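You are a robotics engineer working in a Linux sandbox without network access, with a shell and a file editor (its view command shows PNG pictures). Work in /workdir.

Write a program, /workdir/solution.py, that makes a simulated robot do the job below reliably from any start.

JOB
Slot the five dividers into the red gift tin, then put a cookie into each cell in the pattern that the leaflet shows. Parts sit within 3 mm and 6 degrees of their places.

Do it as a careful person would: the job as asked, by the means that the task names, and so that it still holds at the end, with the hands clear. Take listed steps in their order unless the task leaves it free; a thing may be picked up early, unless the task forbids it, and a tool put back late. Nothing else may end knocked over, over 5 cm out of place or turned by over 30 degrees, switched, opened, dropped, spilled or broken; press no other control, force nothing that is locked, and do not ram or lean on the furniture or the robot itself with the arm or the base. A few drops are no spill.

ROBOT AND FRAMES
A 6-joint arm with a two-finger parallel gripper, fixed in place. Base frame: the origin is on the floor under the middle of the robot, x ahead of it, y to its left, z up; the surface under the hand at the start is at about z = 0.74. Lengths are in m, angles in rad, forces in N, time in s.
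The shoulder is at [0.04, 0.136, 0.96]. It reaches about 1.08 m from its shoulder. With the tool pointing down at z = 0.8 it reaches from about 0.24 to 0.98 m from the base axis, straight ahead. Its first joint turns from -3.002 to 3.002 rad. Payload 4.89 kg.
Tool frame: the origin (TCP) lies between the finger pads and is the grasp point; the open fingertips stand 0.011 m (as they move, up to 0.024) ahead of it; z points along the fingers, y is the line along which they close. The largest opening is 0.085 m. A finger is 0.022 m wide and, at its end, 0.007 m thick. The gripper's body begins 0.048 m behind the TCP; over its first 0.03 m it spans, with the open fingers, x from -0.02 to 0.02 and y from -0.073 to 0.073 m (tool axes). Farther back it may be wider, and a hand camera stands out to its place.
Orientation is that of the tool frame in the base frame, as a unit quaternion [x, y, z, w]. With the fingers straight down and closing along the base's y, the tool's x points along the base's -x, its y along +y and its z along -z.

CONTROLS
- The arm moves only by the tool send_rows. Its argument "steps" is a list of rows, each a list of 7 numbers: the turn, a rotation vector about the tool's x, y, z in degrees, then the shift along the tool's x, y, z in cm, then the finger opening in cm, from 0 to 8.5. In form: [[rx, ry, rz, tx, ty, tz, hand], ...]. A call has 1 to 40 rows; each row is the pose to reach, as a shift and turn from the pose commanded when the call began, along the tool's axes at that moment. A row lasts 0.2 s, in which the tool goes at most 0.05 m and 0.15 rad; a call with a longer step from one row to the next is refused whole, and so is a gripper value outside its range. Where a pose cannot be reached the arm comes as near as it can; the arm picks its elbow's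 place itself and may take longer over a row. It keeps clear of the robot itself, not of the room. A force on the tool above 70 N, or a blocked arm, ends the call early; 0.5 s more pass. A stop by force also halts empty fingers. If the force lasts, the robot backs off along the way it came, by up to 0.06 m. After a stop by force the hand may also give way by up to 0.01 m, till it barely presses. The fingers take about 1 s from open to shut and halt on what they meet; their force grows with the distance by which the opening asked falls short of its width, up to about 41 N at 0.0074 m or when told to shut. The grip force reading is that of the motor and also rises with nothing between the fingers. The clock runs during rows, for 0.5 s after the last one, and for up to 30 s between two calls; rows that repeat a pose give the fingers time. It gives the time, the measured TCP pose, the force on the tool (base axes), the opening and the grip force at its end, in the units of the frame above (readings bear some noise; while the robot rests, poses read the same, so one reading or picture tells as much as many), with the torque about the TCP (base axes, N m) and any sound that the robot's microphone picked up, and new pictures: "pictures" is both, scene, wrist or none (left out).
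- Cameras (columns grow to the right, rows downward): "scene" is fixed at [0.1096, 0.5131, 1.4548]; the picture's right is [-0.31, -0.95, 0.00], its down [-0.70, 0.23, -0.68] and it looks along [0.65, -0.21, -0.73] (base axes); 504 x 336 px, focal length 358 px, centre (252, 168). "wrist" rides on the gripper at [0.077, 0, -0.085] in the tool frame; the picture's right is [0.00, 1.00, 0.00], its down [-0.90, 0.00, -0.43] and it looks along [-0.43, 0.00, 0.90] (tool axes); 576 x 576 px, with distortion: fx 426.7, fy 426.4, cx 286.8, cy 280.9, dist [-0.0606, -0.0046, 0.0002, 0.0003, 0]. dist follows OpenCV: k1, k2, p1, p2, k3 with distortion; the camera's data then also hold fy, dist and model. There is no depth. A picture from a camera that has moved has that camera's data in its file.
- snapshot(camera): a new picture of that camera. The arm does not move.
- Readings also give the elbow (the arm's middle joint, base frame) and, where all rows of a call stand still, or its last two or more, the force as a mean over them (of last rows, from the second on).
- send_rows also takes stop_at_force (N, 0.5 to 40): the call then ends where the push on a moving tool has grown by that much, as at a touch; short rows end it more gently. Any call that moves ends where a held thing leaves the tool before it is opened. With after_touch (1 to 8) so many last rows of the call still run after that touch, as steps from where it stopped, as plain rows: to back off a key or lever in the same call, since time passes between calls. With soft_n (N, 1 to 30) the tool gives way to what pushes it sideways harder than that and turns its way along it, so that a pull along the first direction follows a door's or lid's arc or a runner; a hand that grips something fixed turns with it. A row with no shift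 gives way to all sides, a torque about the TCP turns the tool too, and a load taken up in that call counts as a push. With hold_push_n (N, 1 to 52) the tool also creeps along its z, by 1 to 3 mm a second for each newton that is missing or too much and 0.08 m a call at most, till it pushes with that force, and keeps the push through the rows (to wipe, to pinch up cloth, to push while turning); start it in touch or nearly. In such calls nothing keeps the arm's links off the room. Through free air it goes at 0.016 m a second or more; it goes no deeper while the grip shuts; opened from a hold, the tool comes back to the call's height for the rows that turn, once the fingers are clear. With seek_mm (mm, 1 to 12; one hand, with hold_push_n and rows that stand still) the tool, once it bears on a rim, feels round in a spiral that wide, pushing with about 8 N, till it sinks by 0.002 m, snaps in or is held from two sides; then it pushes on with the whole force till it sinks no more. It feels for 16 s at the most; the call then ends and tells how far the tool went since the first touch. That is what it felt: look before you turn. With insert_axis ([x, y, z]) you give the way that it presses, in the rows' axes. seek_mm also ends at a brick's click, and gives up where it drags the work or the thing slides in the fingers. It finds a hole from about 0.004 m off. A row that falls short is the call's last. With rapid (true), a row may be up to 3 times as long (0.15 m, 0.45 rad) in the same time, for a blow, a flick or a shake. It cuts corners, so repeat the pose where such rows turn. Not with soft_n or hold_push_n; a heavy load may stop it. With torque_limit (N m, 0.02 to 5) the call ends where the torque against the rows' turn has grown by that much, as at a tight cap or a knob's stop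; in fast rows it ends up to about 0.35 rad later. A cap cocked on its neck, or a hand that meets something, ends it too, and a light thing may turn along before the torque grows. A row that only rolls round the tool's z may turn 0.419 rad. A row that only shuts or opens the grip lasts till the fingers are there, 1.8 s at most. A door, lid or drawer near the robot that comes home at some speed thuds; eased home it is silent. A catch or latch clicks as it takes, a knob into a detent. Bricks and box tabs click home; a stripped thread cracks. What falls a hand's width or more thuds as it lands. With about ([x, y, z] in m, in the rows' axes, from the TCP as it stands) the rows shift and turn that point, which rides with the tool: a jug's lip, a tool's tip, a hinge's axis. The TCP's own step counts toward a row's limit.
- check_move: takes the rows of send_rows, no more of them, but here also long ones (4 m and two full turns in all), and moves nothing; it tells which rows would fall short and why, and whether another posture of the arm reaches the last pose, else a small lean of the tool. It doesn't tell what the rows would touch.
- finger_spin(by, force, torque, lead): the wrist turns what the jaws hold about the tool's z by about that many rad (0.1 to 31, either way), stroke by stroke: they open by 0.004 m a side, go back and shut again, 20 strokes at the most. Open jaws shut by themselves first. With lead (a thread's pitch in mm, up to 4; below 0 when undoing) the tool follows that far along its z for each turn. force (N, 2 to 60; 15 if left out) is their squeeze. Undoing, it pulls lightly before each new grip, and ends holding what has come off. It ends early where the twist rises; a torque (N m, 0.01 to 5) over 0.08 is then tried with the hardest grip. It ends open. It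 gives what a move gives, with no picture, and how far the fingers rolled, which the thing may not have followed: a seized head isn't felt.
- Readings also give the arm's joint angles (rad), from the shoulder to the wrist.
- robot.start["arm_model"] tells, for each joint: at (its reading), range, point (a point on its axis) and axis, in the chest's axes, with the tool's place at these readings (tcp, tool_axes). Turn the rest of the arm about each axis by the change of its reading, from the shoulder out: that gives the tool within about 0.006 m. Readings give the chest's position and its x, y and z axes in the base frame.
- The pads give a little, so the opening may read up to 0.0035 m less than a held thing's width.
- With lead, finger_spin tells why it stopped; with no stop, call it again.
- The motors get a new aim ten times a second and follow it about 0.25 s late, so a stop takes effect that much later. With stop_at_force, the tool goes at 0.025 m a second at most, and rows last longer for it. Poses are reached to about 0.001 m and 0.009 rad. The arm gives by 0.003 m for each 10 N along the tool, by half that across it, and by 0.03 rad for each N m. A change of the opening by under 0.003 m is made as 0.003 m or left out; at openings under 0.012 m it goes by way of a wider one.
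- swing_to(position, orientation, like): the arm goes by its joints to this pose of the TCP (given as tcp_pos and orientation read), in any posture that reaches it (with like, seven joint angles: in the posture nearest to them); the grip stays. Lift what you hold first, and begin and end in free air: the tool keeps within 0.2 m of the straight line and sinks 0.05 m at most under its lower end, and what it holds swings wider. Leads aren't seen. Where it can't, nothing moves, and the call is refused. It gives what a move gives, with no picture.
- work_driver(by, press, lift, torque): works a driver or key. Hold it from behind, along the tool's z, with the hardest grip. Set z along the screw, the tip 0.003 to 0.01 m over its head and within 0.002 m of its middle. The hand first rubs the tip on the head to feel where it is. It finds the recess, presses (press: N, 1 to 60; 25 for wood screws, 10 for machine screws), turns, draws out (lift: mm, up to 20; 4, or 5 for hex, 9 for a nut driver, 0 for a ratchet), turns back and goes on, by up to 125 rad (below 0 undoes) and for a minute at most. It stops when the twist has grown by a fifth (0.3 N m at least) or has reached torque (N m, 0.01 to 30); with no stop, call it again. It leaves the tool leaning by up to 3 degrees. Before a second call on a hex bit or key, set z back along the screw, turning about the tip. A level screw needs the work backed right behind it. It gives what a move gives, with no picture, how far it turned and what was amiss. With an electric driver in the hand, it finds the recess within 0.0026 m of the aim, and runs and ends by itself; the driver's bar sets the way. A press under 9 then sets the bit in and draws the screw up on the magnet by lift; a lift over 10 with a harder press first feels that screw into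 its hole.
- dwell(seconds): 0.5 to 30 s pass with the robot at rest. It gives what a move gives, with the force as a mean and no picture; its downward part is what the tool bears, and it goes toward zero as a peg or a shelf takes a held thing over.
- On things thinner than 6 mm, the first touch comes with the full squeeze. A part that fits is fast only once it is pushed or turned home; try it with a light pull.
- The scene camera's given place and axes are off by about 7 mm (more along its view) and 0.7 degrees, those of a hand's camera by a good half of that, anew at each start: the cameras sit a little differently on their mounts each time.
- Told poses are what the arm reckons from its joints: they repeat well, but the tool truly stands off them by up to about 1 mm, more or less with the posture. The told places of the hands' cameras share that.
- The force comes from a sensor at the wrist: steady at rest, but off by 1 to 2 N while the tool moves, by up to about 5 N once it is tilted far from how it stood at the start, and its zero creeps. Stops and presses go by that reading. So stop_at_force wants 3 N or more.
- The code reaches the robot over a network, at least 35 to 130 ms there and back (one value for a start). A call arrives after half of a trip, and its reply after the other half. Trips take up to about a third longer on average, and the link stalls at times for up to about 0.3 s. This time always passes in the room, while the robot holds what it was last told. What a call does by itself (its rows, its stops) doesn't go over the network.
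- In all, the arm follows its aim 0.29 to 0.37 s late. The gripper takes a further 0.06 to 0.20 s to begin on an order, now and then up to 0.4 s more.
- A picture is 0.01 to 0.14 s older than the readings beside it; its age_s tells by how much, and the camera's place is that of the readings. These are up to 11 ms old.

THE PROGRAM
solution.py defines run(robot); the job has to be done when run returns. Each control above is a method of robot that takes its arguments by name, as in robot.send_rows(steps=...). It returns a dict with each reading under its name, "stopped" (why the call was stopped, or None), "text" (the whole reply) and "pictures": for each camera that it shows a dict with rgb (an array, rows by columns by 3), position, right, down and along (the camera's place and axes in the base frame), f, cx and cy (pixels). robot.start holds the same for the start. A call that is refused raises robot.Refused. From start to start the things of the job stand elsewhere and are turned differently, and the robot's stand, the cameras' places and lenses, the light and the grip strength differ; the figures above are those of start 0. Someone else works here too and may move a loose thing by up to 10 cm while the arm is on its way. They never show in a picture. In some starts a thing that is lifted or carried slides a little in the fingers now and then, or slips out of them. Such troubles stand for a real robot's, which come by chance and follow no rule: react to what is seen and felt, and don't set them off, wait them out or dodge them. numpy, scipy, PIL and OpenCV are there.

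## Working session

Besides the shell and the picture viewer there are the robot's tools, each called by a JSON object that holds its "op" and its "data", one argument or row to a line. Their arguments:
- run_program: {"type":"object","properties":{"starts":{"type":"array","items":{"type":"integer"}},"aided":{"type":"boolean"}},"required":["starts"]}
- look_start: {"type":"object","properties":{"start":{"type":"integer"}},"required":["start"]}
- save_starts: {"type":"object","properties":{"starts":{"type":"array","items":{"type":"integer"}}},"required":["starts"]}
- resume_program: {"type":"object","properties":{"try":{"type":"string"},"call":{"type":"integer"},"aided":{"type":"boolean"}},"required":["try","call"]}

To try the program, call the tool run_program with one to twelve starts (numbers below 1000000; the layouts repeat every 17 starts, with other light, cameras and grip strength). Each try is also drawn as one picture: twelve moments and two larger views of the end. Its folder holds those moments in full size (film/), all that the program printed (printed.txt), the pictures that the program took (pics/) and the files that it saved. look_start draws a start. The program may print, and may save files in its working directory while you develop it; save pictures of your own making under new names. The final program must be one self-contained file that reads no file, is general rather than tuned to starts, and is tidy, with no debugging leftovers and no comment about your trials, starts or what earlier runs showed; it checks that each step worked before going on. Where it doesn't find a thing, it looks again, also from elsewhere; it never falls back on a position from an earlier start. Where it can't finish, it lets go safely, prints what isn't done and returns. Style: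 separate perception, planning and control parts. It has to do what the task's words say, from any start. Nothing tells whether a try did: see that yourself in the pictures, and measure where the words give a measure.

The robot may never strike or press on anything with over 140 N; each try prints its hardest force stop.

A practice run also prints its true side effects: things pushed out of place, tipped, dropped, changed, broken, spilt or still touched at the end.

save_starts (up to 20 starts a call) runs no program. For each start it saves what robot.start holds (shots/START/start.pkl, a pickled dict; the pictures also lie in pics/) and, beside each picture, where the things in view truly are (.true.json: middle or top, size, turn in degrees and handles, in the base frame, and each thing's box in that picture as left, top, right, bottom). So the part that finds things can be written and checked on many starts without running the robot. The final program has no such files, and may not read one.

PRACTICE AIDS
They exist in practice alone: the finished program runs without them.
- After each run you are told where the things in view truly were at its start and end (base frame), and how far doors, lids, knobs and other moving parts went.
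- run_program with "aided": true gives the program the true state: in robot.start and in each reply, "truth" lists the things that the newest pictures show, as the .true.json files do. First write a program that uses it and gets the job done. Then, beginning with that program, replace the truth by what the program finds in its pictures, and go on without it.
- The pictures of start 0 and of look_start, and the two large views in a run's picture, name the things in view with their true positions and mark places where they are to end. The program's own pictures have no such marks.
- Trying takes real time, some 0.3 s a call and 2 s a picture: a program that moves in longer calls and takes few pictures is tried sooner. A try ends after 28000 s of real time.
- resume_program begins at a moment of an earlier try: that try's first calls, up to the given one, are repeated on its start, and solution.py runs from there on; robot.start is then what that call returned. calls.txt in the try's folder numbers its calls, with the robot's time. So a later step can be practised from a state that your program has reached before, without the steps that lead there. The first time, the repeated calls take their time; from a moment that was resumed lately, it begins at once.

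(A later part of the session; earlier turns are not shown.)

View /workdir/runs/052_start134/film.png

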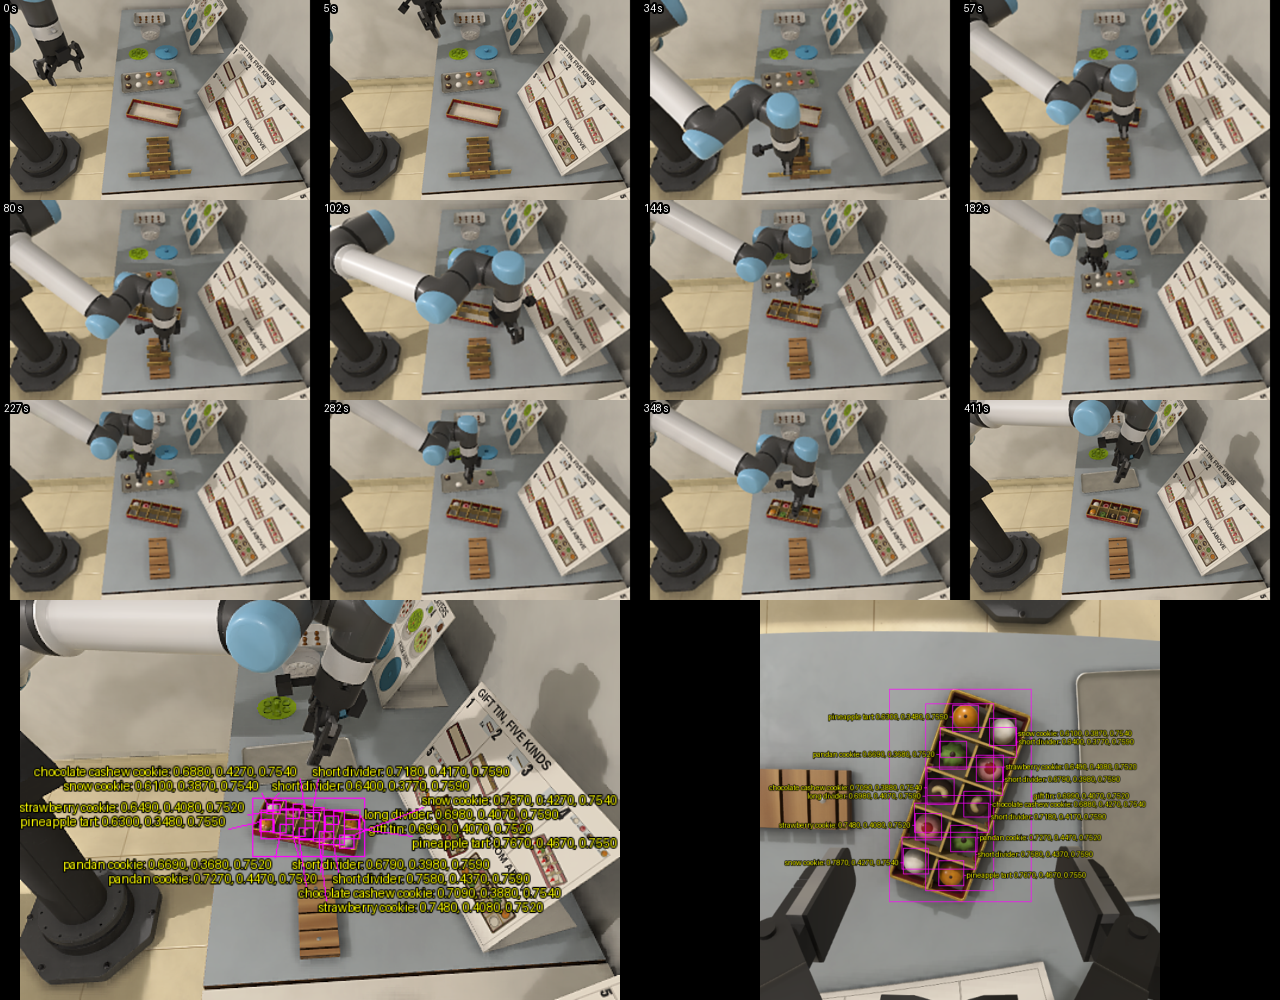

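```bash
cd /workdir && cat dev/mont.py; for s in 051_start124 052_start132; do ls runs/$s/pics/*wrist.png | wc -l; done; python3 dev/mont.py v/m124.png 10 0.25 $(ls runs/051_start124/pics/*wrist.png | sed -n 22,61p)
```

```text
import sys,cv2,numpy as np
# mont.py out cols scale files...
out,cols,sc=sys.argv[1],int(sys.argv[2]),float(sys.argv[3])
ims=[]
for f in sys.argv[4:]:
    im=cv2.imread(f); im=cv2.resize(im,None,fx=sc,fy=sc,interpolation=cv2.INTER_CUBIC if sc>1 else cv2.INTER_AREA)
    cv2.putText(im,f.split('/')[-1][:-4],(5,16),0,0.5,(0,255,255),1); ims.append(im)
h=max(i.shape[0] for i in ims); w=max(i.shape[1] for i in ims)
ims=[cv2.copyMakeBorder(i,0,h-i.shape[0],0,w-i.shape[1],0) for i in ims]
while len(ims)%cols: ims.append(np.zeros_like(ims[0]))
cv2.imwrite(out,np.vstack([np.hstack(ims[i:i+cols]) for i in range(0,len(ims),cols)]))
90
87
```

View /workdir/v/m124.png

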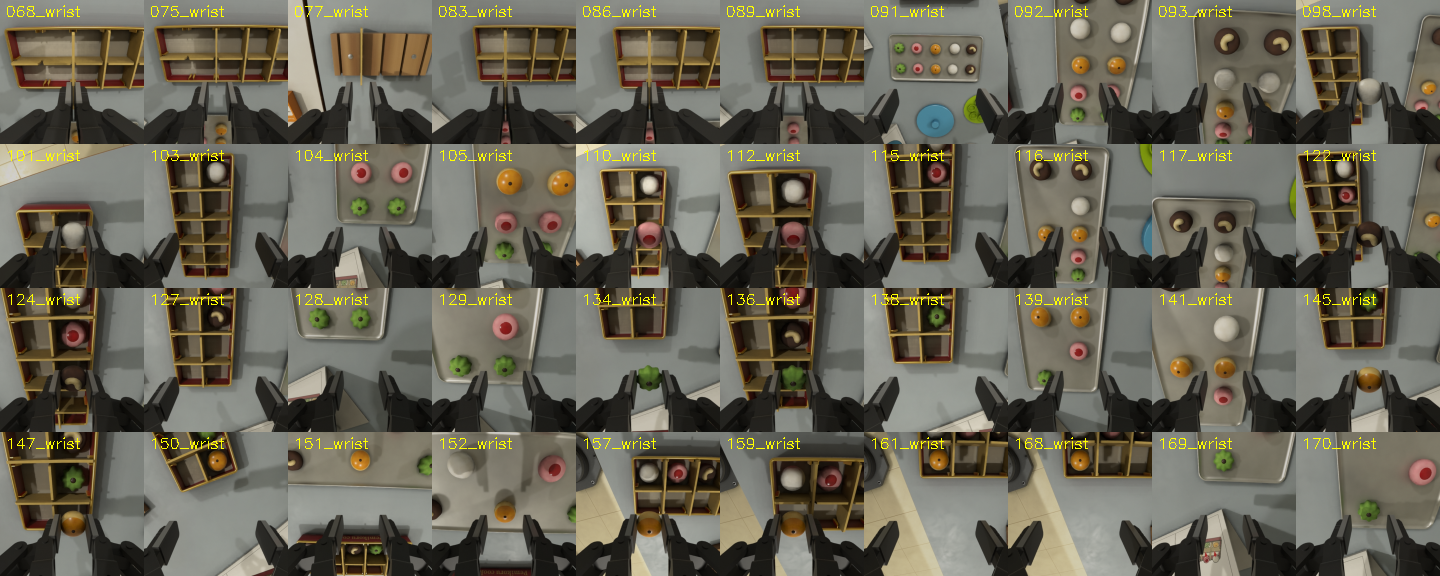

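```bash
cd /workdir && python3 dev/mont.py v/m124.png 6 0.42 $(ls runs/051_start124/pics/*wrist.png | sed -n 65,82p)
```

```text
(no output)
```

View /workdir/v/m124.png

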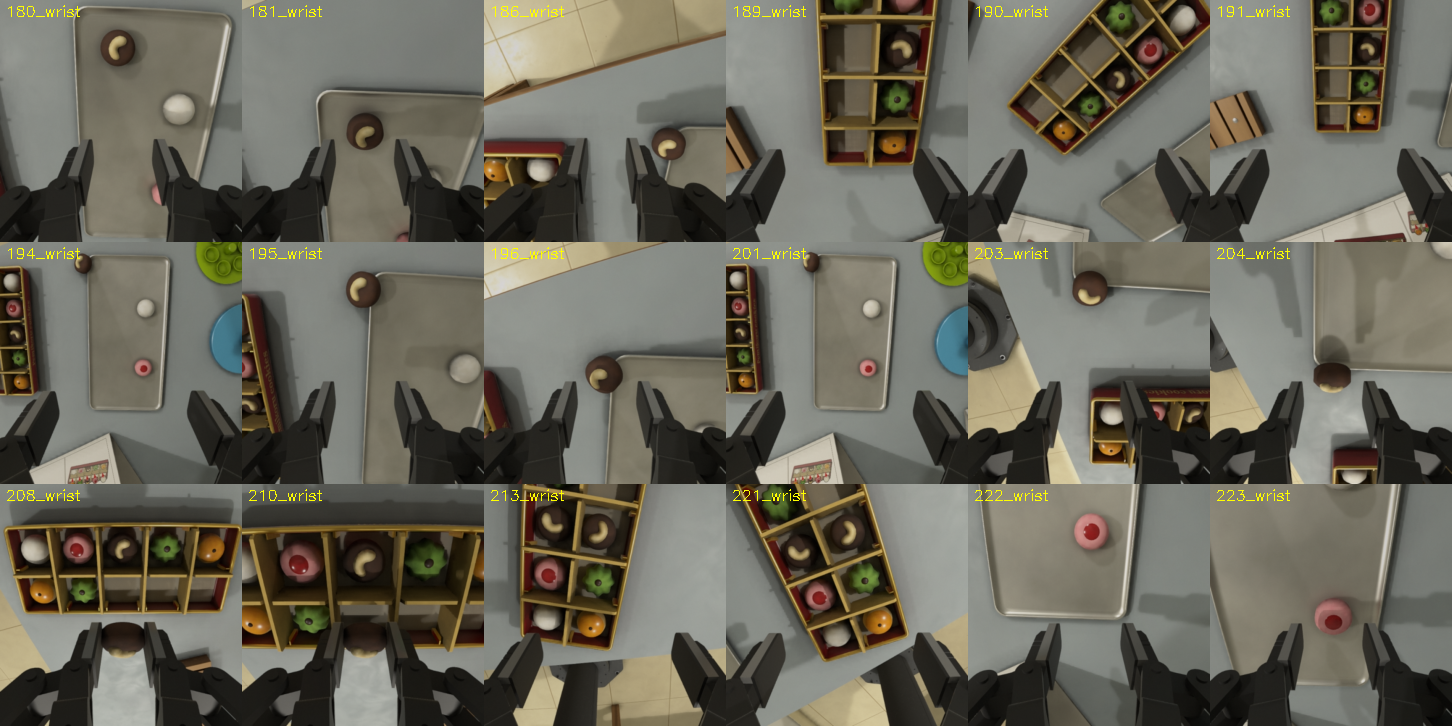

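{"op": "run_program", "data": {
  "starts": [136,137,138,139,140,141,142,143,144,145,146,147]
}}

```text
start 136: the program ran to its end; ended at 348 s after 181 calls; force stops 0; side effects: none; picture: runs/053_start136/film.png
truly, at the start (base frame, m): gift tin middle [0.661, 0.398, 0.752], turned 50.0 degrees; long divider middle [0.899, 0.145, 0.761], turned 45.0 degrees; short divider middle [0.803, 0.241, 0.761], turned 45.0 degrees; short divider middle [0.827, 0.217, 0.761], turned 45.0 degrees; short divider middle [0.851, 0.193, 0.761], turned 45.0 degrees; short divider middle [0.875, 0.169, 0.761], turned 45.0 degrees; pineapple tart middle [0.498, 0.551, 0.755], turned -113.0 degrees; pineapple tart middle [0.54, 0.509, 0.755], turned -144.0 degrees; pandan cookie middle [0.576, 0.625, 0.752], turned 53.0 degrees; pandan cookie middle [0.62, 0.582, 0.752], turned 8.0 degrees; chocolate cashew cookie middle [0.422, 0.477, 0.754], turned 106.0 degrees; chocolate cashew cookie middle [0.464, 0.434, 0.754], turned -161.0 degrees; strawberry cookie middle [0.537, 0.588, 0.752], turned 78.0 degrees; strawberry cookie middle [0.581, 0.546, 0.752], turned -127.0 degrees; snow cookie middle [0.461, 0.516, 0.754], turned 123.0 degrees; snow cookie middle [0.501, 0.469, 0.754], turned -9.0 degrees
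truly, at the end (base frame, m): gift tin middle [0.661, 0.398, 0.752], turned 50.0 degrees; long divider middle [0.661, 0.398, 0.759], turned 50.0 degrees; short divider middle [0.619, 0.347, 0.759], turned -40.0 degrees; short divider middle [0.647, 0.382, 0.759], turned -39.0 degrees; short divider middle [0.676, 0.415, 0.759], turned -40.0 degrees; short divider middle [0.704, 0.449, 0.759], turned -39.0 degrees; pineapple tart middle [0.699, 0.48, 0.755], turned -106.0 degrees; pineapple tart middle [0.622, 0.315, 0.755], turned -166.0 degrees; pandan cookie middle [0.65, 0.35, 0.752], turned 55.0 degrees; pandan cookie middle [0.672, 0.447, 0.752], turned 14.0 degrees; chocolate cashew cookie middle [0.678, 0.383, 0.754], turned 109.0 degrees; chocolate cashew cookie middle [0.644, 0.412, 0.754], turned -160.0 degrees; strawberry cookie middle [0.616, 0.379, 0.752], turned 80.0 degrees; strawberry cookie middle [0.706, 0.418, 0.752], turned -126.0 degrees; snow cookie middle [0.735, 0.452, 0.754], turned 130.0 degrees; snow cookie middle [0.587, 0.344, 0.754], turned -6.0 degrees
The dividers and the cookies are in place.

start 137: the program ran to its end; ended at 391 s after 187 calls; force stops 0; side effects: none; picture: runs/053_start137/film.png
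truly, at the start (base frame, m): gift tin middle [0.762, 0.327, 0.752], turned 129.0 degrees; long divider middle [0.969, 0.145, 0.761], turned 45.0 degrees; short divider middle [0.873, 0.241, 0.761], turned 45.0 degrees; short divider middle [0.897, 0.217, 0.761], turned 45.0 degrees; short divider middle [0.921, 0.193, 0.761], turned 45.0 degrees; short divider middle [0.945, 0.169, 0.761], turned 45.0 degrees; pineapple tart middle [0.636, 0.602, 0.755], turned -132.0 degrees; pineapple tart middle [0.662, 0.549, 0.755], turned -162.0 degrees; pandan cookie middle [0.733, 0.648, 0.752], turned 34.0 degrees; pandan cookie middle [0.761, 0.593, 0.752], turned -11.0 degrees; chocolate cashew cookie middle [0.54, 0.556, 0.754], turned 87.0 degrees; chocolate cashew cookie middle [0.567, 0.501, 0.754], turned -179.0 degrees; strawberry cookie middle [0.685, 0.624, 0.752], turned 60.0 degrees; strawberry cookie middle [0.713, 0.571, 0.752], turned -146.0 degrees; snow cookie middle [0.589, 0.58, 0.754], turned 105.0 degrees; snow cookie middle [0.613, 0.523, 0.754], turned -27.0 degrees
truly, at the end (base frame, m): gift tin middle [0.763, 0.326, 0.752], turned 129.0 degrees; long divider middle [0.763, 0.326, 0.759], turned -51.0 degrees; short divider middle [0.805, 0.275, 0.759], turned 39.0 degrees; short divider middle [0.777, 0.309, 0.759], turned 39.0 degrees; short divider middle [0.75, 0.344, 0.759], turned 40.0 degrees; short divider middle [0.721, 0.377, 0.759], turned 39.0 degrees; pineapple tart middle [0.836, 0.272, 0.755], turned -141.0 degrees; pineapple tart middle [0.69, 0.38, 0.755], turned -152.0 degrees; pandan cookie middle [0.808, 0.306, 0.752], turned 31.0 degrees; pandan cookie middle [0.718, 0.345, 0.752], turned 0.0 degrees; chocolate cashew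 cookie middle [0.779, 0.341, 0.754], turned 81.0 degrees; chocolate cashew cookie middle [0.746, 0.312, 0.754], turned 176.0 degrees; strawberry cookie middle [0.753, 0.375, 0.752], turned 55.0 degrees; strawberry cookie middle [0.774, 0.278, 0.752], turned -141.0 degrees; snow cookie middle [0.803, 0.244, 0.754], turned 99.0 degrees; snow cookie middle [0.724, 0.409, 0.754], turned -22.0 degrees
The dividers and the cookies are in place.

start 138: the program ran to its end; ended at 370 s after 184 calls; force stops 0; side effects: none; picture: runs/053_start138/film.png
truly, at the start (base frame, m): gift tin middle [0.734, 0.407, 0.752], turned -130.0 degrees; long divider middle [1.005, 0.18, 0.761], turned 45.0 degrees; short divider middle [0.909, 0.276, 0.761], turned 45.0 degrees; short divider middle [0.933, 0.252, 0.761], turned 45.0 degrees; short divider middle [0.957, 0.228, 0.761], turned 45.0 degrees; short divider middle [0.981, 0.204, 0.761], turned 45.0 degrees; pineapple tart middle [0.587, 0.575, 0.755], turned -115.0 degrees; pineapple tart middle [0.627, 0.532, 0.755], turned -146.0 degrees; pandan cookie middle [0.667, 0.647, 0.752], turned 51.0 degrees; pandan cookie middle [0.709, 0.602, 0.752], turned 6.0 degrees; chocolate cashew cookie middle [0.508, 0.504, 0.754], turned 104.0 degrees; chocolate cashew cookie middle [0.549, 0.459, 0.754], turned -163.0 degrees; strawberry cookie middle [0.627, 0.61, 0.752], turned 76.0 degrees; strawberry cookie middle [0.67, 0.567, 0.752], turned -129.0 degrees; snow cookie middle [0.549, 0.541, 0.754], turned 121.0 degrees; snow cookie middle [0.587, 0.493, 0.754], turned -11.0 degrees
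truly, at the end (base frame, m): gift tin middle [0.735, 0.407, 0.752], turned -130.0 degrees; long divider middle [0.735, 0.407, 0.759], turned 50.0 degrees; short divider middle [0.692, 0.356, 0.759], turned 140.0 degrees; short divider middle [0.72, 0.39, 0.759], turned 140.0 degrees; short divider middle [0.749, 0.423, 0.759], turned 140.0 degrees; short divider middle [0.777, 0.458, 0.759], turned 140.0 degrees; pineapple tart middle [0.695, 0.325, 0.755], turned -159.0 degrees; pineapple tart middle [0.774, 0.489, 0.755], turned -140.0 degrees; pandan cookie middle [0.723, 0.358, 0.752], turned 52.0 degrees; pandan cookie middle [0.747, 0.455, 0.752], turned 12.0 degrees; chocolate cashew cookie middle [0.718, 0.421, 0.754], turned 113.0 degrees; chocolate cashew cookie middle [0.752, 0.393, 0.754], turned -159.0 degrees; strawberry cookie middle [0.689, 0.388, 0.752], turned 78.0 degrees; strawberry cookie middle [0.78, 0.427, 0.752], turned -130.0 degrees; snow cookie middle [0.809, 0.46, 0.754], turned 127.0 degrees; snow cookie middle [0.661, 0.353, 0.754], turned -10.0 degrees
Setback: the chocolate cashew cookie is no longer where it was seen
The dividers and the cookies are in place.

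start 139: the program ran to its end; ended at 367 s after 186 calls; force stops 0; side effects: none; picture: runs/053_start139/film.png
truly, at the start (base frame, m): gift tin middle [0.742, 0.383, 0.752], turned -120.0 degrees; long divider middle [1.005, 0.181, 0.761], turned 45.0 degrees; short divider middle [0.909, 0.277, 0.761], turned 45.0 degrees; short divider middle [0.933, 0.253, 0.761], turned 45.0 degrees; short divider middle [0.957, 0.229, 0.761], turned 45.0 degrees; short divider middle [0.981, 0.205, 0.761], turned 45.0 degrees; pineapple tart middle [0.584, 0.555, 0.755], turned -117.0 degrees; pineapple tart middle [0.623, 0.51, 0.755], turned -147.0 degrees; pandan cookie middle [0.666, 0.624, 0.752], turned 49.0 degrees; pandan cookie middle [0.707, 0.578, 0.752], turned 4.0 degrees; chocolate cashew cookie middle [0.503, 0.485, 0.754], turned 102.0 degrees; chocolate cashew cookie middle [0.543, 0.44, 0.754], turned -164.0 degrees; strawberry cookie middle [0.625, 0.589, 0.752], turned 75.0 degrees; strawberry cookie middle [0.667, 0.544, 0.752], turned -131.0 degrees; snow cookie middle [0.545, 0.521, 0.754], turned 120.0 degrees; snow cookie middle [0.582, 0.472, 0.754], turned -12.0 degrees
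truly, at the end (base frame, m): gift tin middle [0.743, 0.384, 0.752], turned -120.0 degrees; long divider middle [0.743, 0.384, 0.759], turned 60.0 degrees; short divider middle [0.71, 0.326, 0.759], turned 150.0 degrees; short divider middle [0.732, 0.364, 0.759], turned 150.0 degrees; short divider middle [0.754, 0.402, 0.759], turned 150.0 degrees; short divider middle [0.776, 0.441, 0.759], turned 151.0 degrees; pineapple tart middle [0.718, 0.295, 0.755], turned -149.0 degrees; pineapple tart middle [0.767, 0.471, 0.755], turned -152.0 degrees; pandan cookie middle [0.74, 0.334, 0.752], turned 51.0 degrees; pandan cookie middle [0.744, 0.433, 0.752], turned -1.0 degrees; chocolate cashew cookie middle [0.762, 0.373, 0.754], turned 102.0 degrees; chocolate cashew cookie middle [0.723, 0.394, 0.754], turned -163.0 degrees; strawberry cookie middle [0.701, 0.356, 0.752], turned 75.0 degrees; strawberry cookie middle [0.784, 0.411, 0.752], turned -129.0 degrees; snow cookie middle [0.806, 0.448, 0.754], turned 121.0 degrees; snow cookie middle [0.68, 0.318, 0.754], turned -11.0 degrees
The dividers and the cookies are in place.

start 140: the program ran to its end; ended at 361 s after 186 calls; force stops 0; side effects: none; picture: runs/053_start140/film.png
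truly, at the start (base frame, m): gift tin middle [0.625, 0.413, 0.752], turned 13.0 degrees; long divider middle [0.828, 0.216, 0.761], turned 45.0 degrees; short divider middle [0.732, 0.312, 0.761], turned 45.0 degrees; short divider middle [0.756, 0.288, 0.761], turned 45.0 degrees; short divider middle [0.78, 0.264, 0.761], turned 45.0 degrees; short divider middle [0.804, 0.24, 0.761], turned 45.0 degrees; pineapple tart middle [0.45, 0.622, 0.755], turned -112.0 degrees; pineapple tart middle [0.493, 0.581, 0.755], turned -143.0 degrees; pandan cookie middle [0.526, 0.698, 0.752], turned 54.0 degrees; pandan cookie middle [0.571, 0.655, 0.752], turned 9.0 degrees; chocolate cashew cookie middle [0.375, 0.547, 0.754], turned 107.0 degrees; chocolate cashew cookie middle [0.419, 0.504, 0.754], turned -159.0 degrees; strawberry cookie middle [0.489, 0.66, 0.752], turned 79.0 degrees; strawberry cookie middle [0.533, 0.619, 0.752], turned -126.0 degrees; snow cookie middle [0.414, 0.586, 0.754], turned 124.0 degrees; snow cookie middle [0.455, 0.54, 0.754], turned -8.0 degrees
truly, at the end (base frame, m): gift tin middle [0.626, 0.414, 0.752], turned 13.0 degrees; long divider middle [0.626, 0.414, 0.759], turned 13.0 degrees; short divider middle [0.563, 0.399, 0.759], turned 103.0 degrees; short divider middle [0.605, 0.409, 0.759], turned 103.0 degrees; short divider middle [0.648, 0.419, 0.759], turned 103.0 degrees; short divider middle [0.691, 0.429, 0.759], turned 103.0 degrees; pineapple tart middle [0.708, 0.455, 0.755], turned -110.0 degrees; pineapple tart middle [0.545, 0.373, 0.755], turned -142.0 degrees; pandan cookie middle [0.664, 0.445, 0.752], turned 49.0 degrees; pandan cookie middle [0.589, 0.383, 0.752], turned 10.0 degrees; chocolate cashew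 cookie middle [0.621, 0.436, 0.754], turned 99.0 degrees; chocolate cashew cookie middle [0.631, 0.391, 0.754], turned -168.0 degrees; strawberry cookie middle [0.674, 0.402, 0.752], turned 71.0 degrees; strawberry cookie middle [0.579, 0.426, 0.752], turned -131.0 degrees; snow cookie middle [0.718, 0.412, 0.754], turned 124.0 degrees; snow cookie middle [0.536, 0.416, 0.754], turned 8.0 degrees
The dividers and the cookies are in place.

start 141: the program ran to its end; ended at 397 s after 202 calls; force stops 0; side effects: none; picture: runs/053_start141/film.png
truly, at the start (base frame, m): gift tin middle [0.613, 0.362, 0.752], turned 30.0 degrees; long divider middle [0.863, 0.18, 0.761], turned 45.0 degrees; short divider middle [0.767, 0.276, 0.761], turned 45.0 degrees; short divider middle [0.791, 0.252, 0.761], turned 45.0 degrees; short divider middle [0.815, 0.228, 0.761], turned 45.0 degrees; short divider middle [0.839, 0.204, 0.761], turned 45.0 degrees; pineapple tart middle [0.501, 0.587, 0.755], turned -129.0 degrees; pineapple tart middle [0.53, 0.535, 0.755], turned -160.0 degrees; pandan cookie middle [0.596, 0.637, 0.752], turned 37.0 degrees; pandan cookie middle [0.627, 0.583, 0.752], turned -8.0 degrees; chocolate cashew cookie middle [0.407, 0.536, 0.754], turned 90.0 degrees; chocolate cashew cookie middle [0.437, 0.483, 0.754], turned -176.0 degrees; strawberry cookie middle [0.549, 0.611, 0.752], turned 62.0 degrees; strawberry cookie middle [0.58, 0.559, 0.752], turned -143.0 degrees; snow cookie middle [0.456, 0.562, 0.754], turned 107.0 degrees; snow cookie middle [0.482, 0.507, 0.754], turned -25.0 degrees
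truly, at the end (base frame, m): gift tin middle [0.614, 0.362, 0.752], turned 29.0 degrees; long divider middle [0.614, 0.362, 0.759], turned 29.0 degrees; short divider middle [0.557, 0.33, 0.759], turned 119.0 degrees; short divider middle [0.596, 0.352, 0.759], turned 120.0 degrees; short divider middle [0.634, 0.373, 0.759], turned 119.0 degrees; short divider middle [0.672, 0.394, 0.759], turned 119.0 degrees; pineapple tart middle [0.68, 0.425, 0.755], turned -126.0 degrees; pineapple tart middle [0.549, 0.299, 0.755], turned -156.0 degrees; pandan cookie middle [0.642, 0.404, 0.752], turned 33.0 degrees; pandan cookie middle [0.587, 0.321, 0.752], turned -5.0 degrees; chocolate cashew cookie middle [0.603, 0.382, 0.754], turned 90.0 degrees; chocolate cashew cookie middle [0.625, 0.342, 0.754], turned 175.0 degrees; strawberry cookie middle [0.663, 0.365, 0.752], turned 55.0 degrees; strawberry cookie middle [0.565, 0.36, 0.752], turned -148.0 degrees; snow cookie middle [0.702, 0.387, 0.754], turned 108.0 degrees; snow cookie middle [0.526, 0.339, 0.754], turned -28.0 degrees
Setback: the snow cookie is no longer where it was seen
The dividers and the cookies are in place.

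start 142: the program ran to its end; ended at 366 s after 180 calls; force stops 0; side effects: none; picture: runs/053_start142/film.png
truly, at the start (base frame, m): gift tin middle [0.703, 0.477, 0.752], turned -137.0 degrees; long divider middle [0.899, 0.216, 0.761], turned 45.0 degrees; short divider middle [0.803, 0.312, 0.761], turned 45.0 degrees; short divider middle [0.827, 0.288, 0.761], turned 45.0 degrees; short divider middle [0.851, 0.264, 0.761], turned 45.0 degrees; short divider middle [0.875, 0.24, 0.761], turned 45.0 degrees; pineapple tart middle [0.495, 0.627, 0.755], turned -105.0 degrees; pineapple tart middle [0.542, 0.591, 0.755], turned -136.0 degrees; pandan cookie middle [0.56, 0.711, 0.752], turned 61.0 degrees; pandan cookie middle [0.61, 0.675, 0.752], turned 16.0 degrees; chocolate cashew cookie middle [0.429, 0.542, 0.754], turned 114.0 degrees; chocolate cashew cookie middle [0.478, 0.506, 0.754], turned -152.0 degrees; strawberry cookie middle [0.528, 0.669, 0.752], turned 87.0 degrees; strawberry cookie middle [0.577, 0.634, 0.752], turned -119.0 degrees; snow cookie middle [0.463, 0.586, 0.754], turned 132.0 degrees; snow cookie middle [0.509, 0.546, 0.754], turned 0.0 degrees
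truly, at the end (base frame, m): gift tin middle [0.703, 0.478, 0.752], turned -137.0 degrees; long divider middle [0.703, 0.478, 0.759], turned 43.0 degrees; short divider middle [0.654, 0.433, 0.759], turned -47.0 degrees; short divider middle [0.687, 0.462, 0.759], turned -47.0 degrees; short divider middle [0.719, 0.493, 0.759], turned -47.0 degrees; short divider middle [0.751, 0.522, 0.759], turned -47.0 degrees; pineapple tart middle [0.654, 0.401, 0.755], turned -108.0 degrees; pineapple tart middle [0.752, 0.554, 0.755], turned -135.0 degrees; pandan cookie middle [0.685, 0.431, 0.752], turned 59.0 degrees; pandan cookie middle [0.72, 0.524, 0.752], turned 11.0 degrees; chocolate cashew cookie middle [0.688, 0.493, 0.754], turned 109.0 degrees; chocolate cashew cookie middle [0.718, 0.461, 0.754], turned -155.0 degrees; strawberry cookie middle [0.655, 0.464, 0.752], turned 83.0 degrees; strawberry cookie middle [0.75, 0.491, 0.752], turned -120.0 degrees; snow cookie middle [0.782, 0.521, 0.754], turned 135.0 degrees; snow cookie middle [0.623, 0.434, 0.754], turned -3.0 degrees
The dividers and the cookies are in place.

start 143: the program ran to its end; ended at 341 s after 168 calls; force stops 0; side effects: none; picture: runs/053_start143/film.png
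truly, at the start (base frame, m): gift tin middle [0.76, 0.369, 0.752], turned 147.0 degrees; long divider middle [1.005, 0.181, 0.761], turned 45.0 degrees; short divider middle [0.909, 0.277, 0.761], turned 45.0 degrees; short divider middle [0.933, 0.253, 0.761], turned 45.0 degrees; short divider middle [0.957, 0.229, 0.761], turned 45.0 degrees; short divider middle [0.981, 0.205, 0.761], turned 45.0 degrees; pineapple tart middle [0.58, 0.568, 0.755], turned -103.0 degrees; pineapple tart middle [0.628, 0.534, 0.755], turned -133.0 degrees; pandan cookie middle [0.642, 0.655, 0.752], turned 63.0 degrees; pandan cookie middle [0.693, 0.621, 0.752], turned 18.0 degrees; chocolate cashew cookie middle [0.518, 0.481, 0.754], turned 116.0 degrees; chocolate cashew cookie middle [0.568, 0.447, 0.754], turned -150.0 degrees; strawberry cookie middle [0.611, 0.611, 0.752], turned 89.0 degrees; strawberry cookie middle [0.662, 0.578, 0.752], turned -117.0 degrees; snow cookie middle [0.55, 0.526, 0.754], turned 134.0 degrees; snow cookie middle [0.598, 0.487, 0.754], turned 2.0 degrees
truly, at the end (base frame, m): gift tin middle [0.761, 0.369, 0.752], turned 147.0 degrees; long divider middle [0.761, 0.369, 0.759], turned -32.0 degrees; short divider middle [0.817, 0.334, 0.759], turned 58.0 degrees; short divider middle [0.78, 0.357, 0.759], turned 57.0 degrees; short divider middle [0.742, 0.38, 0.759], turned 58.0 degrees; short divider middle [0.705, 0.404, 0.759], turned 58.0 degrees; pineapple tart middle [0.675, 0.397, 0.755], turned -104.0 degrees; pineapple tart middle [0.846, 0.34, 0.755], turned -135.0 degrees; pandan cookie middle [0.711, 0.373, 0.752], turned 55.0 degrees; pandan cookie middle [0.81, 0.365, 0.752], turned 17.0 degrees; chocolate cashew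 cookie middle [0.75, 0.351, 0.754], turned 120.0 degrees; chocolate cashew cookie middle [0.773, 0.387, 0.754], turned -152.0 degrees; strawberry cookie middle [0.736, 0.411, 0.752], turned 90.0 degrees; strawberry cookie middle [0.786, 0.327, 0.752], turned -124.0 degrees; snow cookie middle [0.699, 0.436, 0.754], turned 131.0 degrees; snow cookie middle [0.823, 0.303, 0.754], turned -45.0 degrees
The dividers and the cookies are in place.

start 144: the program ran to its end; ended at 404 s after 187 calls; force stops 0; side effects: none; picture: runs/053_start144/film.png
truly, at the start (base frame, m): gift tin middle [0.868, 0.425, 0.752], turned -44.0 degrees; long divider middle [0.899, 0.216, 0.761], turned 45.0 degrees; short divider middle [0.803, 0.312, 0.761], turned 45.0 degrees; short divider middle [0.827, 0.288, 0.761], turned 45.0 degrees; short divider middle [0.851, 0.264, 0.761], turned 45.0 degrees; short divider middle [0.875, 0.24, 0.761], turned 45.0 degrees; pineapple tart middle [0.522, 0.546, 0.755], turned -92.0 degrees; pineapple tart middle [0.577, 0.522, 0.755], turned -123.0 degrees; pandan cookie middle [0.567, 0.643, 0.752], turned 74.0 degrees; pandan cookie middle [0.624, 0.619, 0.752], turned 29.0 degrees; chocolate cashew cookie middle [0.478, 0.449, 0.754], turned 127.0 degrees; chocolate cashew cookie middle [0.533, 0.424, 0.754], turned -139.0 degrees; strawberry cookie middle [0.545, 0.594, 0.752], turned 99.0 degrees; strawberry cookie middle [0.601, 0.571, 0.752], turned -106.0 degrees; snow cookie middle [0.501, 0.499, 0.754], turned 144.0 degrees; snow cookie middle [0.555, 0.47, 0.754], turned 13.0 degrees
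truly, at the end (base frame, m): gift tin middle [0.87, 0.425, 0.752], turned -44.0 degrees; long divider middle [0.87, 0.425, 0.759], turned -44.0 degrees; short divider middle [0.918, 0.379, 0.759], turned 46.0 degrees; short divider middle [0.885, 0.41, 0.759], turned 46.0 degrees; short divider middle [0.854, 0.44, 0.759], turned 46.0 degrees; short divider middle [0.823, 0.471, 0.759], turned 46.0 degrees; pineapple tart middle [0.79, 0.469, 0.755], turned -92.0 degrees; pineapple tart middle [0.949, 0.381, 0.755], turned -124.0 degrees; pandan cookie middle [0.822, 0.439, 0.752], turned 79.0 degrees; pandan cookie middle [0.918, 0.41, 0.752], turned 30.0 degrees; chocolate cashew cookie middle [0.854, 0.409, 0.754], turned 140.0 degrees; chocolate cashew cookie middle [0.886, 0.442, 0.754], turned -133.0 degrees; strawberry cookie middle [0.887, 0.379, 0.752], turned 106.0 degrees; strawberry cookie middle [0.853, 0.471, 0.752], turned -102.0 degrees; snow cookie middle [0.822, 0.503, 0.754], turned 143.0 degrees; snow cookie middle [0.918, 0.348, 0.754], turned 18.0 degrees
The dividers and the cookies are in place.

start 145: the program ran to its end; ended at 376 s after 181 calls; force stops 0; side effects: none; picture: runs/053_start145/film.png
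truly, at the start (base frame, m): gift tin middle [0.746, 0.272, 0.752], turned 46.0 degrees; long divider middle [0.934, 0.11, 0.761], turned 45.0 degrees; short divider middle [0.838, 0.206, 0.761], turned 45.0 degrees; short divider middle [0.862, 0.182, 0.761], turned 45.0 degrees; short divider middle [0.886, 0.158, 0.761], turned 45.0 degrees; short divider middle [0.91, 0.134, 0.761], turned 45.0 degrees; pineapple tart middle [0.559, 0.43, 0.755], turned -106.0 degrees; pineapple tart middle [0.606, 0.393, 0.755], turned -137.0 degrees; pandan cookie middle [0.627, 0.513, 0.752], turned 60.0 degrees; pandan cookie middle [0.676, 0.475, 0.752], turned 15.0 degrees; chocolate cashew cookie middle [0.492, 0.347, 0.754], turned 113.0 degrees; chocolate cashew cookie middle [0.54, 0.31, 0.754], turned -154.0 degrees; strawberry cookie middle [0.594, 0.471, 0.752], turned 85.0 degrees; strawberry cookie middle [0.642, 0.435, 0.752], turned -120.0 degrees; snow cookie middle [0.527, 0.39, 0.754], turned 130.0 degrees; snow cookie middle [0.572, 0.348, 0.754], turned -2.0 degrees
truly, at the end (base frame, m): gift tin middle [0.747, 0.273, 0.752], turned 47.0 degrees; long divider middle [0.747, 0.273, 0.759], turned 47.0 degrees; short divider middle [0.702, 0.225, 0.759], turned -43.0 degrees; short divider middle [0.732, 0.257, 0.759], turned -43.0 degrees; short divider middle [0.763, 0.289, 0.759], turned -43.0 degrees; short divider middle [0.792, 0.321, 0.759], turned -44.0 degrees; pineapple tart middle [0.703, 0.193, 0.755], turned -102.0 degrees; pineapple tart middle [0.791, 0.352, 0.755], turned -132.0 degrees; pandan cookie middle [0.733, 0.225, 0.752], turned 61.0 degrees; pandan cookie middle [0.76, 0.321, 0.752], turned 18.0 degrees; chocolate cashew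 cookie middle [0.763, 0.257, 0.754], turned 106.0 degrees; chocolate cashew cookie middle [0.731, 0.288, 0.754], turned -153.0 degrees; strawberry cookie middle [0.7, 0.256, 0.752], turned 85.0 degrees; strawberry cookie middle [0.794, 0.289, 0.752], turned -119.0 degrees; snow cookie middle [0.67, 0.225, 0.754], turned 133.0 degrees; snow cookie middle [0.824, 0.321, 0.754], turned 0.0 degrees
Setback: the chocolate cashew cookie is no longer where it was seen
Setback: the pineapple tart is no longer where it was seen
The dividers and the cookies are in place.

start 146: the program ran to its end; ended at 376 s after 186 calls; force stops 0; side effects: none; picture: runs/053_start146/film.png
truly, at the start (base frame, m): gift tin middle [0.785, 0.433, 0.752], turned -68.0 degrees; long divider middle [0.934, 0.18, 0.761], turned 45.0 degrees; short divider middle [0.838, 0.276, 0.761], turned 45.0 degrees; short divider middle [0.862, 0.252, 0.761], turned 45.0 degrees; short divider middle [0.886, 0.228, 0.761], turned 45.0 degrees; short divider middle [0.91, 0.204, 0.761], turned 45.0 degrees; pineapple tart middle [0.547, 0.588, 0.755], turned -123.0 degrees; pineapple tart middle [0.581, 0.54, 0.755], turned -154.0 degrees; pandan cookie middle [0.636, 0.648, 0.752], turned 43.0 degrees; pandan cookie middle [0.672, 0.598, 0.752], turned -2.0 degrees; chocolate cashew cookie middle [0.459, 0.528, 0.754], turned 96.0 degrees; chocolate cashew cookie middle [0.494, 0.479, 0.754], turned -170.0 degrees; strawberry cookie middle [0.592, 0.618, 0.752], turned 68.0 degrees; strawberry cookie middle [0.628, 0.569, 0.752], turned -137.0 degrees; snow cookie middle [0.504, 0.559, 0.754], turned 113.0 degrees; snow cookie middle [0.536, 0.506, 0.754], turned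 -19.0 degrees
truly, at the end (base frame, m): gift tin middle [0.785, 0.433, 0.752], turned -68.0 degrees; long divider middle [0.785, 0.433, 0.759], turned 112.0 degrees; short divider middle [0.811, 0.372, 0.759], turned 22.0 degrees; short divider middle [0.793, 0.413, 0.759], turned 22.0 degrees; short divider middle [0.777, 0.453, 0.759], turned 22.0 degrees; short divider middle [0.76, 0.494, 0.759], turned 22.0 degrees; pineapple tart middle [0.839, 0.359, 0.755], turned -127.0 degrees; pineapple tart middle [0.731, 0.506, 0.755], turned -159.0 degrees; pandan cookie middle [0.823, 0.4, 0.752], turned 34.0 degrees; pandan cookie middle [0.749, 0.465, 0.752], turned -5.0 degrees; chocolate cashew cookie middle [0.806, 0.441, 0.754], turned 83.0 degrees; chocolate cashew cookie middle [0.765, 0.425, 0.754], turned 180.0 degrees; strawberry cookie middle [0.789, 0.482, 0.752], turned 58.0 degrees; strawberry cookie middle [0.782, 0.384, 0.752], turned -146.0 degrees; snow cookie middle [0.772, 0.523, 0.754], turned 108.0 degrees; snow cookie middle [0.798, 0.343, 0.754], turned -27.0 degrees
The dividers and the cookies are in place.

start 147: the program ran to its end; ended at 435 s after 202 calls; force stops 0; side effects: none; picture: runs/053_start147/film.png
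truly, at the start (base frame, m): gift tin middle [0.683, 0.581, 0.752], turned 36.0 degrees; long divider middle [0.899, 0.287, 0.761], turned 45.0 degrees; short divider middle [0.802, 0.383, 0.761], turned 45.0 degrees; short divider middle [0.826, 0.359, 0.761], turned 45.0 degrees; short divider middle [0.851, 0.335, 0.761], turned 45.0 degrees; short divider middle [0.875, 0.311, 0.761], turned 45.0 degrees; pineapple tart middle [0.541, 0.729, 0.755], turned -122.0 degrees; pineapple tart middle [0.576, 0.68, 0.755], turned -153.0 degrees; pandan cookie middle [0.629, 0.79, 0.752], turned 44.0 degrees; pandan cookie middle [0.666, 0.74, 0.752], turned -1.0 degrees; chocolate cashew cookie middle [0.454, 0.667, 0.754], turned 97.0 degrees; chocolate cashew cookie middle [0.489, 0.618, 0.754], turned -169.0 degrees; strawberry cookie middle [0.585, 0.759, 0.752], turned 69.0 degrees; strawberry cookie middle [0.622, 0.71, 0.752], turned -136.0 degrees; snow cookie middle [0.499, 0.699, 0.754], turned 114.0 degrees; snow cookie middle [0.531, 0.647, 0.754], turned -18.0 degrees
truly, at the end (base frame, m): gift tin middle [0.673, 0.571, 0.752], turned 36.0 degrees; long divider middle [0.673, 0.57, 0.759], turned 36.0 degrees; short divider middle [0.619, 0.532, 0.759], turned 126.0 degrees; short divider middle [0.655, 0.558, 0.759], turned 126.0 degrees; short divider middle [0.691, 0.584, 0.759], turned 126.0 degrees; short divider middle [0.727, 0.609, 0.759], turned 126.0 degrees; pineapple tart middle [0.731, 0.639, 0.755], turned -132.0 degrees; pineapple tart middle [0.614, 0.501, 0.755], turned -160.0 degrees; pandan cookie middle [0.695, 0.615, 0.752], turned 37.0 degrees; pandan cookie middle [0.65, 0.526, 0.752], turned -11.0 degrees; chocolate cashew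 cookie middle [0.66, 0.589, 0.754], turned 90.0 degrees; chocolate cashew cookie middle [0.686, 0.552, 0.754], turned -174.0 degrees; strawberry cookie middle [0.721, 0.578, 0.752], turned 64.0 degrees; strawberry cookie middle [0.624, 0.562, 0.752], turned -144.0 degrees; snow cookie middle [0.757, 0.604, 0.754], turned 103.0 degrees; snow cookie middle [0.589, 0.537, 0.754], turned -23.0 degrees
The dividers and the cookies are in place.
```

```bash
cd /workdir && cat >> dev/final.txt <<'E'
136 661 398 50 661 398 50 619 347 -40 647 382 -39 676 415 -40 704 449 -39 699 480 622 315 650 350 672 447 678 383 644 412 616 379 706 418 735 452 587 344
137 763 326 129 763 326 -51 805 275 39 777 309 39 750 344 40 721 377 39 836 272 690 380 808 306 718 345 779 341 746 312 753 375 774 278 803 244 724 409
138 735 407 -130 735 407 50 692 356 140 720 390 140 749 423 140 777 458 140 695 325 774 489 723 358 747 455 718 421 752 393 689 388 780 427 809 460 661 353
139 743 384 -120 743 384 60 710 326 150 732 364 150 754 402 150 776 441 151 718 295 767 471 740 334 744 433 762 373 723 394 701 356 784 411 806 448 680 318
140 626 414 13 626 414 13 563 399 103 605 409 103 648 419 103 691 429 103 708 455 545 373 664 445 589 383 621 436 631 391 674 402 579 426 718 412 536 416
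141 614 362 29 614 362 29 557 330 119 596 352 120 634 373 119 672 394 119 680 425 549 299 642 404 587 321 603 382 625 342 663 365 565 360 702 387 526 339
142 703 478 -137 703 478 43 654 433 -47 687 462 -47 719 493 -47 751 522 -47 654 401 752 554 685 431 720 524 688 493 718 461 655 464 750 491 782 521 623 434
143 761 369 147 761 369 -32 817 334 58 780 357 57 742 380 58 705 404 58 675 397 846 340 711 373 810 365 750 351 773 387 736 411 786 327 699 436 823 303
144 870 425 -44 870 425 -44 918 379 46 885 410 46 854 440 46 823 471 46 790 469 949 381 822 439 918 410 854 409 886 442 887 379 853 471 822 503 918 348
145 747 273 47 747 273 47 702 225 -43 732 257 -43 763 289 -43 792 321 -44 703 193 791 352 733 225 760 321 763 257 731 288 700 256 794 289 670 225 824 321
146 785 433 -68 785 433 112 811 372 22 793 413 22 777 453 22 760 494 22 839 359 731 506 823 400 749 465 806 441 765 425 789 482 782 384 772 523 798 343
147 673 571 36 673 570 36 619 532 126 655 558 126 691 584 126 727 609 126 731 639 614 501 695 615 650 526 660 589 686 552 721 578 624 562 757 604 589 537
E
python3 dev/judge.py < dev/final.txt | tail -12 | cut -c1-75; cmp solution.py runs/053_start147/solution.py && echo same; grep -h Setback runs/05[123]_start1*/printed.txt | sort | uniq -c; grep -l "no longer" runs/05[123]_start1*/printed.txt; grep -n "#" solution.py | grep -v "# ===\|# ---" | cut -c1-150
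```

```text
136 layout 0 div 0.9 mm 1 deg PAT OK ck max 1.4 (yaw+-0.5: 2.2 0.9) [1.  0.
137 layout 1 div 1.2 mm 1 deg PAT OK ck max 2.1 (yaw+-0.5: 2.9 1.5) [2.1 0.
138 layout 2 div 0.9 mm 0 deg PAT OK ck max 1.3 (yaw+-0.5: 1.6 1.5) [0.3 0.
139 layout 3 div 1.1 mm 1 deg PAT OK ck max 1.6 (yaw+-0.5: 2.1 1.8) [1.1 0.
140 layout 4 div 1.3 mm 0 deg PAT OK ck max 1.4 (yaw+-0.5: 1.5 2.1) [0.8 0.
141 layout 5 div 1.4 mm 1 deg PAT OK ck max 1.9 (yaw+-0.5: 2.7 1.2) [0.2 0.
142 layout 6 div 1.0 mm 0 deg PAT OK ck max 1.4 (yaw+-0.5: 1.5 1.6) [0.9 0.
143 layout 7 div 1.1 mm 1 deg PAT OK ck max 1.5 (yaw+-0.5: 1.9 1.4) [0.8 0.
144 layout 8 div 0.9 mm 0 deg PAT OK ck max 1.5 (yaw+-0.5: 2.3 1.2) [0.8 1.
145 layout 9 div 1.0 mm 1 deg PAT OK ck max 1.2 (yaw+-0.5: 1.2 2.0) [1.2 0.
146 layout 10 div 1.3 mm 0 deg PAT OK ck max 1.3 (yaw+-0.5: 1.7 1.5) [0.8 0
147 layout 11 div 1.0 mm 0 deg PAT OK ck max 1.8 (yaw+-0.5: 1.7 2.4) [0.5 1
same
      1 Setback: stopped in row 5: the held thing left the tool; the commanded pose is now the measured one
      2 Setback: the chocolate cashew cookie has left the fingers
      2 Setback: the chocolate cashew cookie is no longer where it was seen
      1 Setback: the fingers missed the chocolate cashew cookie
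      3 Setback: the pineapple tart is no longer where it was seen
      1 Setback: the short divider 3 stuck 17 mm short of its seat
      2 Setback: the snow cookie is no longer where it was seen
runs/052_start128/printed.txt
runs/052_start131/printed.txt
runs/052_start134/printed.txt
runs/053_start138/printed.txt
runs/053_start141/printed.txt
runs/053_start145/printed.txt
12:# The parts, and geometry (metres, radians, newtons; base frame)
17:REACH = 1.1                      # nothing farther from the robot is of use
18:FLOOR_Z = TABLE_Z + 0.004        # inside of the tin and of the tray
19:RIM_Z = TABLE_Z + 0.0225         # axis of the gold bead on the tin's rim
20:RIM = (0.1112, 0.0453)           # half length and half width of that axis
21:BEAD = 0.0015                    # its radius
23:LONG, SHORT = 0.218, 0.086       # lengths of the dividers
24:GRID_Z = FLOOR_Z + DIVIDER_HEIGHT            # top of a divider in the tin
25:SLOT_Z = TABLE_Z + 0.006                     # bottom of a slot in the rack
26:RACK_Z = SLOT_Z + DIVIDER_HEIGHT             # top of a divider in the rack
28:RACK = (0.080, 0.034, 0.016)     # half length, half width and height
32:PANEL_Z = TABLE_Z + 0.056        # middle of the leaflet's picture "from above"
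33:LEAFLET_SPAN = (-0.39, 0.09)     # the leaflet's left and right edge, from there
36:# The middles of the cells in the tin's axes: the leaflet's upper row, then its lower row.
44:    in_rack: float       # place along the rack
45:    in_tin: float        # place along the tin
46:    turn: float          # angle to the tin
47:    notches: tuple       # their places along it
48:    notched: int         # 1 if they are in its top edge, -1 if in its bottom edge
62:    contrast: tuple      # how it differs from what is round it: brighter, redder, yellower
70:    waist: float         # height at which its outline is seen
71:    real: tuple          # its tint against the grey tray or table
72:    printed: tuple       # its tint against the leaflet's paper
219:# Perception: cameras
222:FINGERTIP_ROW = 315      # in a wrist picture, the fingers show below this row
223:FINGERTIP_DEPTH = 0.125  # their distance from the camera
224:BLUR = 0.9               # pixels by which gold bleeds into what lies beside it
348:# Perception: the tin, the rack and the dividers
490:# Perception: a divider that has fallen
570:# Perception: the cookies and the leaflet
690:    pattern: tuple       # the kind of cookie for each of CELLS
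691:    place: Place         # of its picture "from above": u runs to the reader's right, v away from the reader
737:# Planning
742:COOKIE_OPEN, COOKIE_SHUT, COOKIE_FREE = 0.042, 0.027, 0.036   # shut just enough: cookies are brittle
743:LOW_SIDE = 0.004                 # leaning fingers meet a cookie this far toward their lower corner
744:BERTH = 0.03                     # from the tin's rim to the middle of a cookie that is carried past it
745:TRAVEL_Z = TABLE_Z + 0.10        # the TCP's least height on its way from one thing to another
746:COOKIE_Z = GRID_Z + 0.037        # the same with cookies, which are carried low
750:# Outer points of the camera, the gripper's body and the wrist, in the tool's axes.
838:    tips: float          # how far the tips stand ahead of the TCP
932:    depth: float         # how far the fingertips reach over it
1152:# Control: the arm
1162:        self.readings = 1            # how many readings the commanded pose has been checked against
1230:# Control: the job
1234:CENTRED, TOLERANCE = 0.0013, 0.003    # how near its place a part is brought, and how near it has to be
1241:    width: float         # the least opening that shows it is there
1242:    free: float          # an opening that frees it
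1243:    push: float          # the force with which it is set down
1495:        sway = 0.15 * max(0.0, take.p[2] - GRID_Z)      # of a divider that stands on its end
1686:        except Exception as error:      # whatever it was, the hand still has to let go and stand clear
```

```bash
cd /workdir && python3 dev/mont.py v/m132.png 6 0.42 $(ls runs/052_start132/pics/*wrist.png | sed -n 19,36p)
```

```text
(no output)
```

View /workdir/v/m132.png

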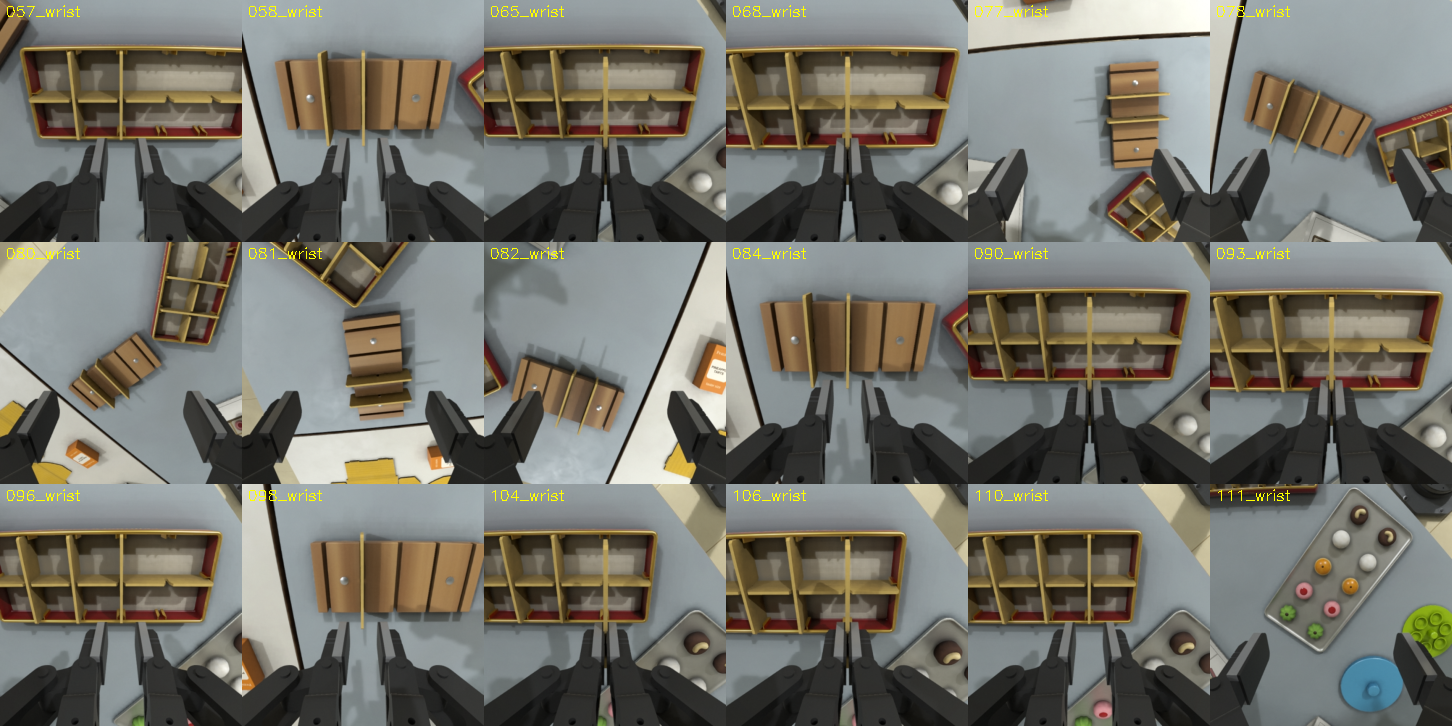

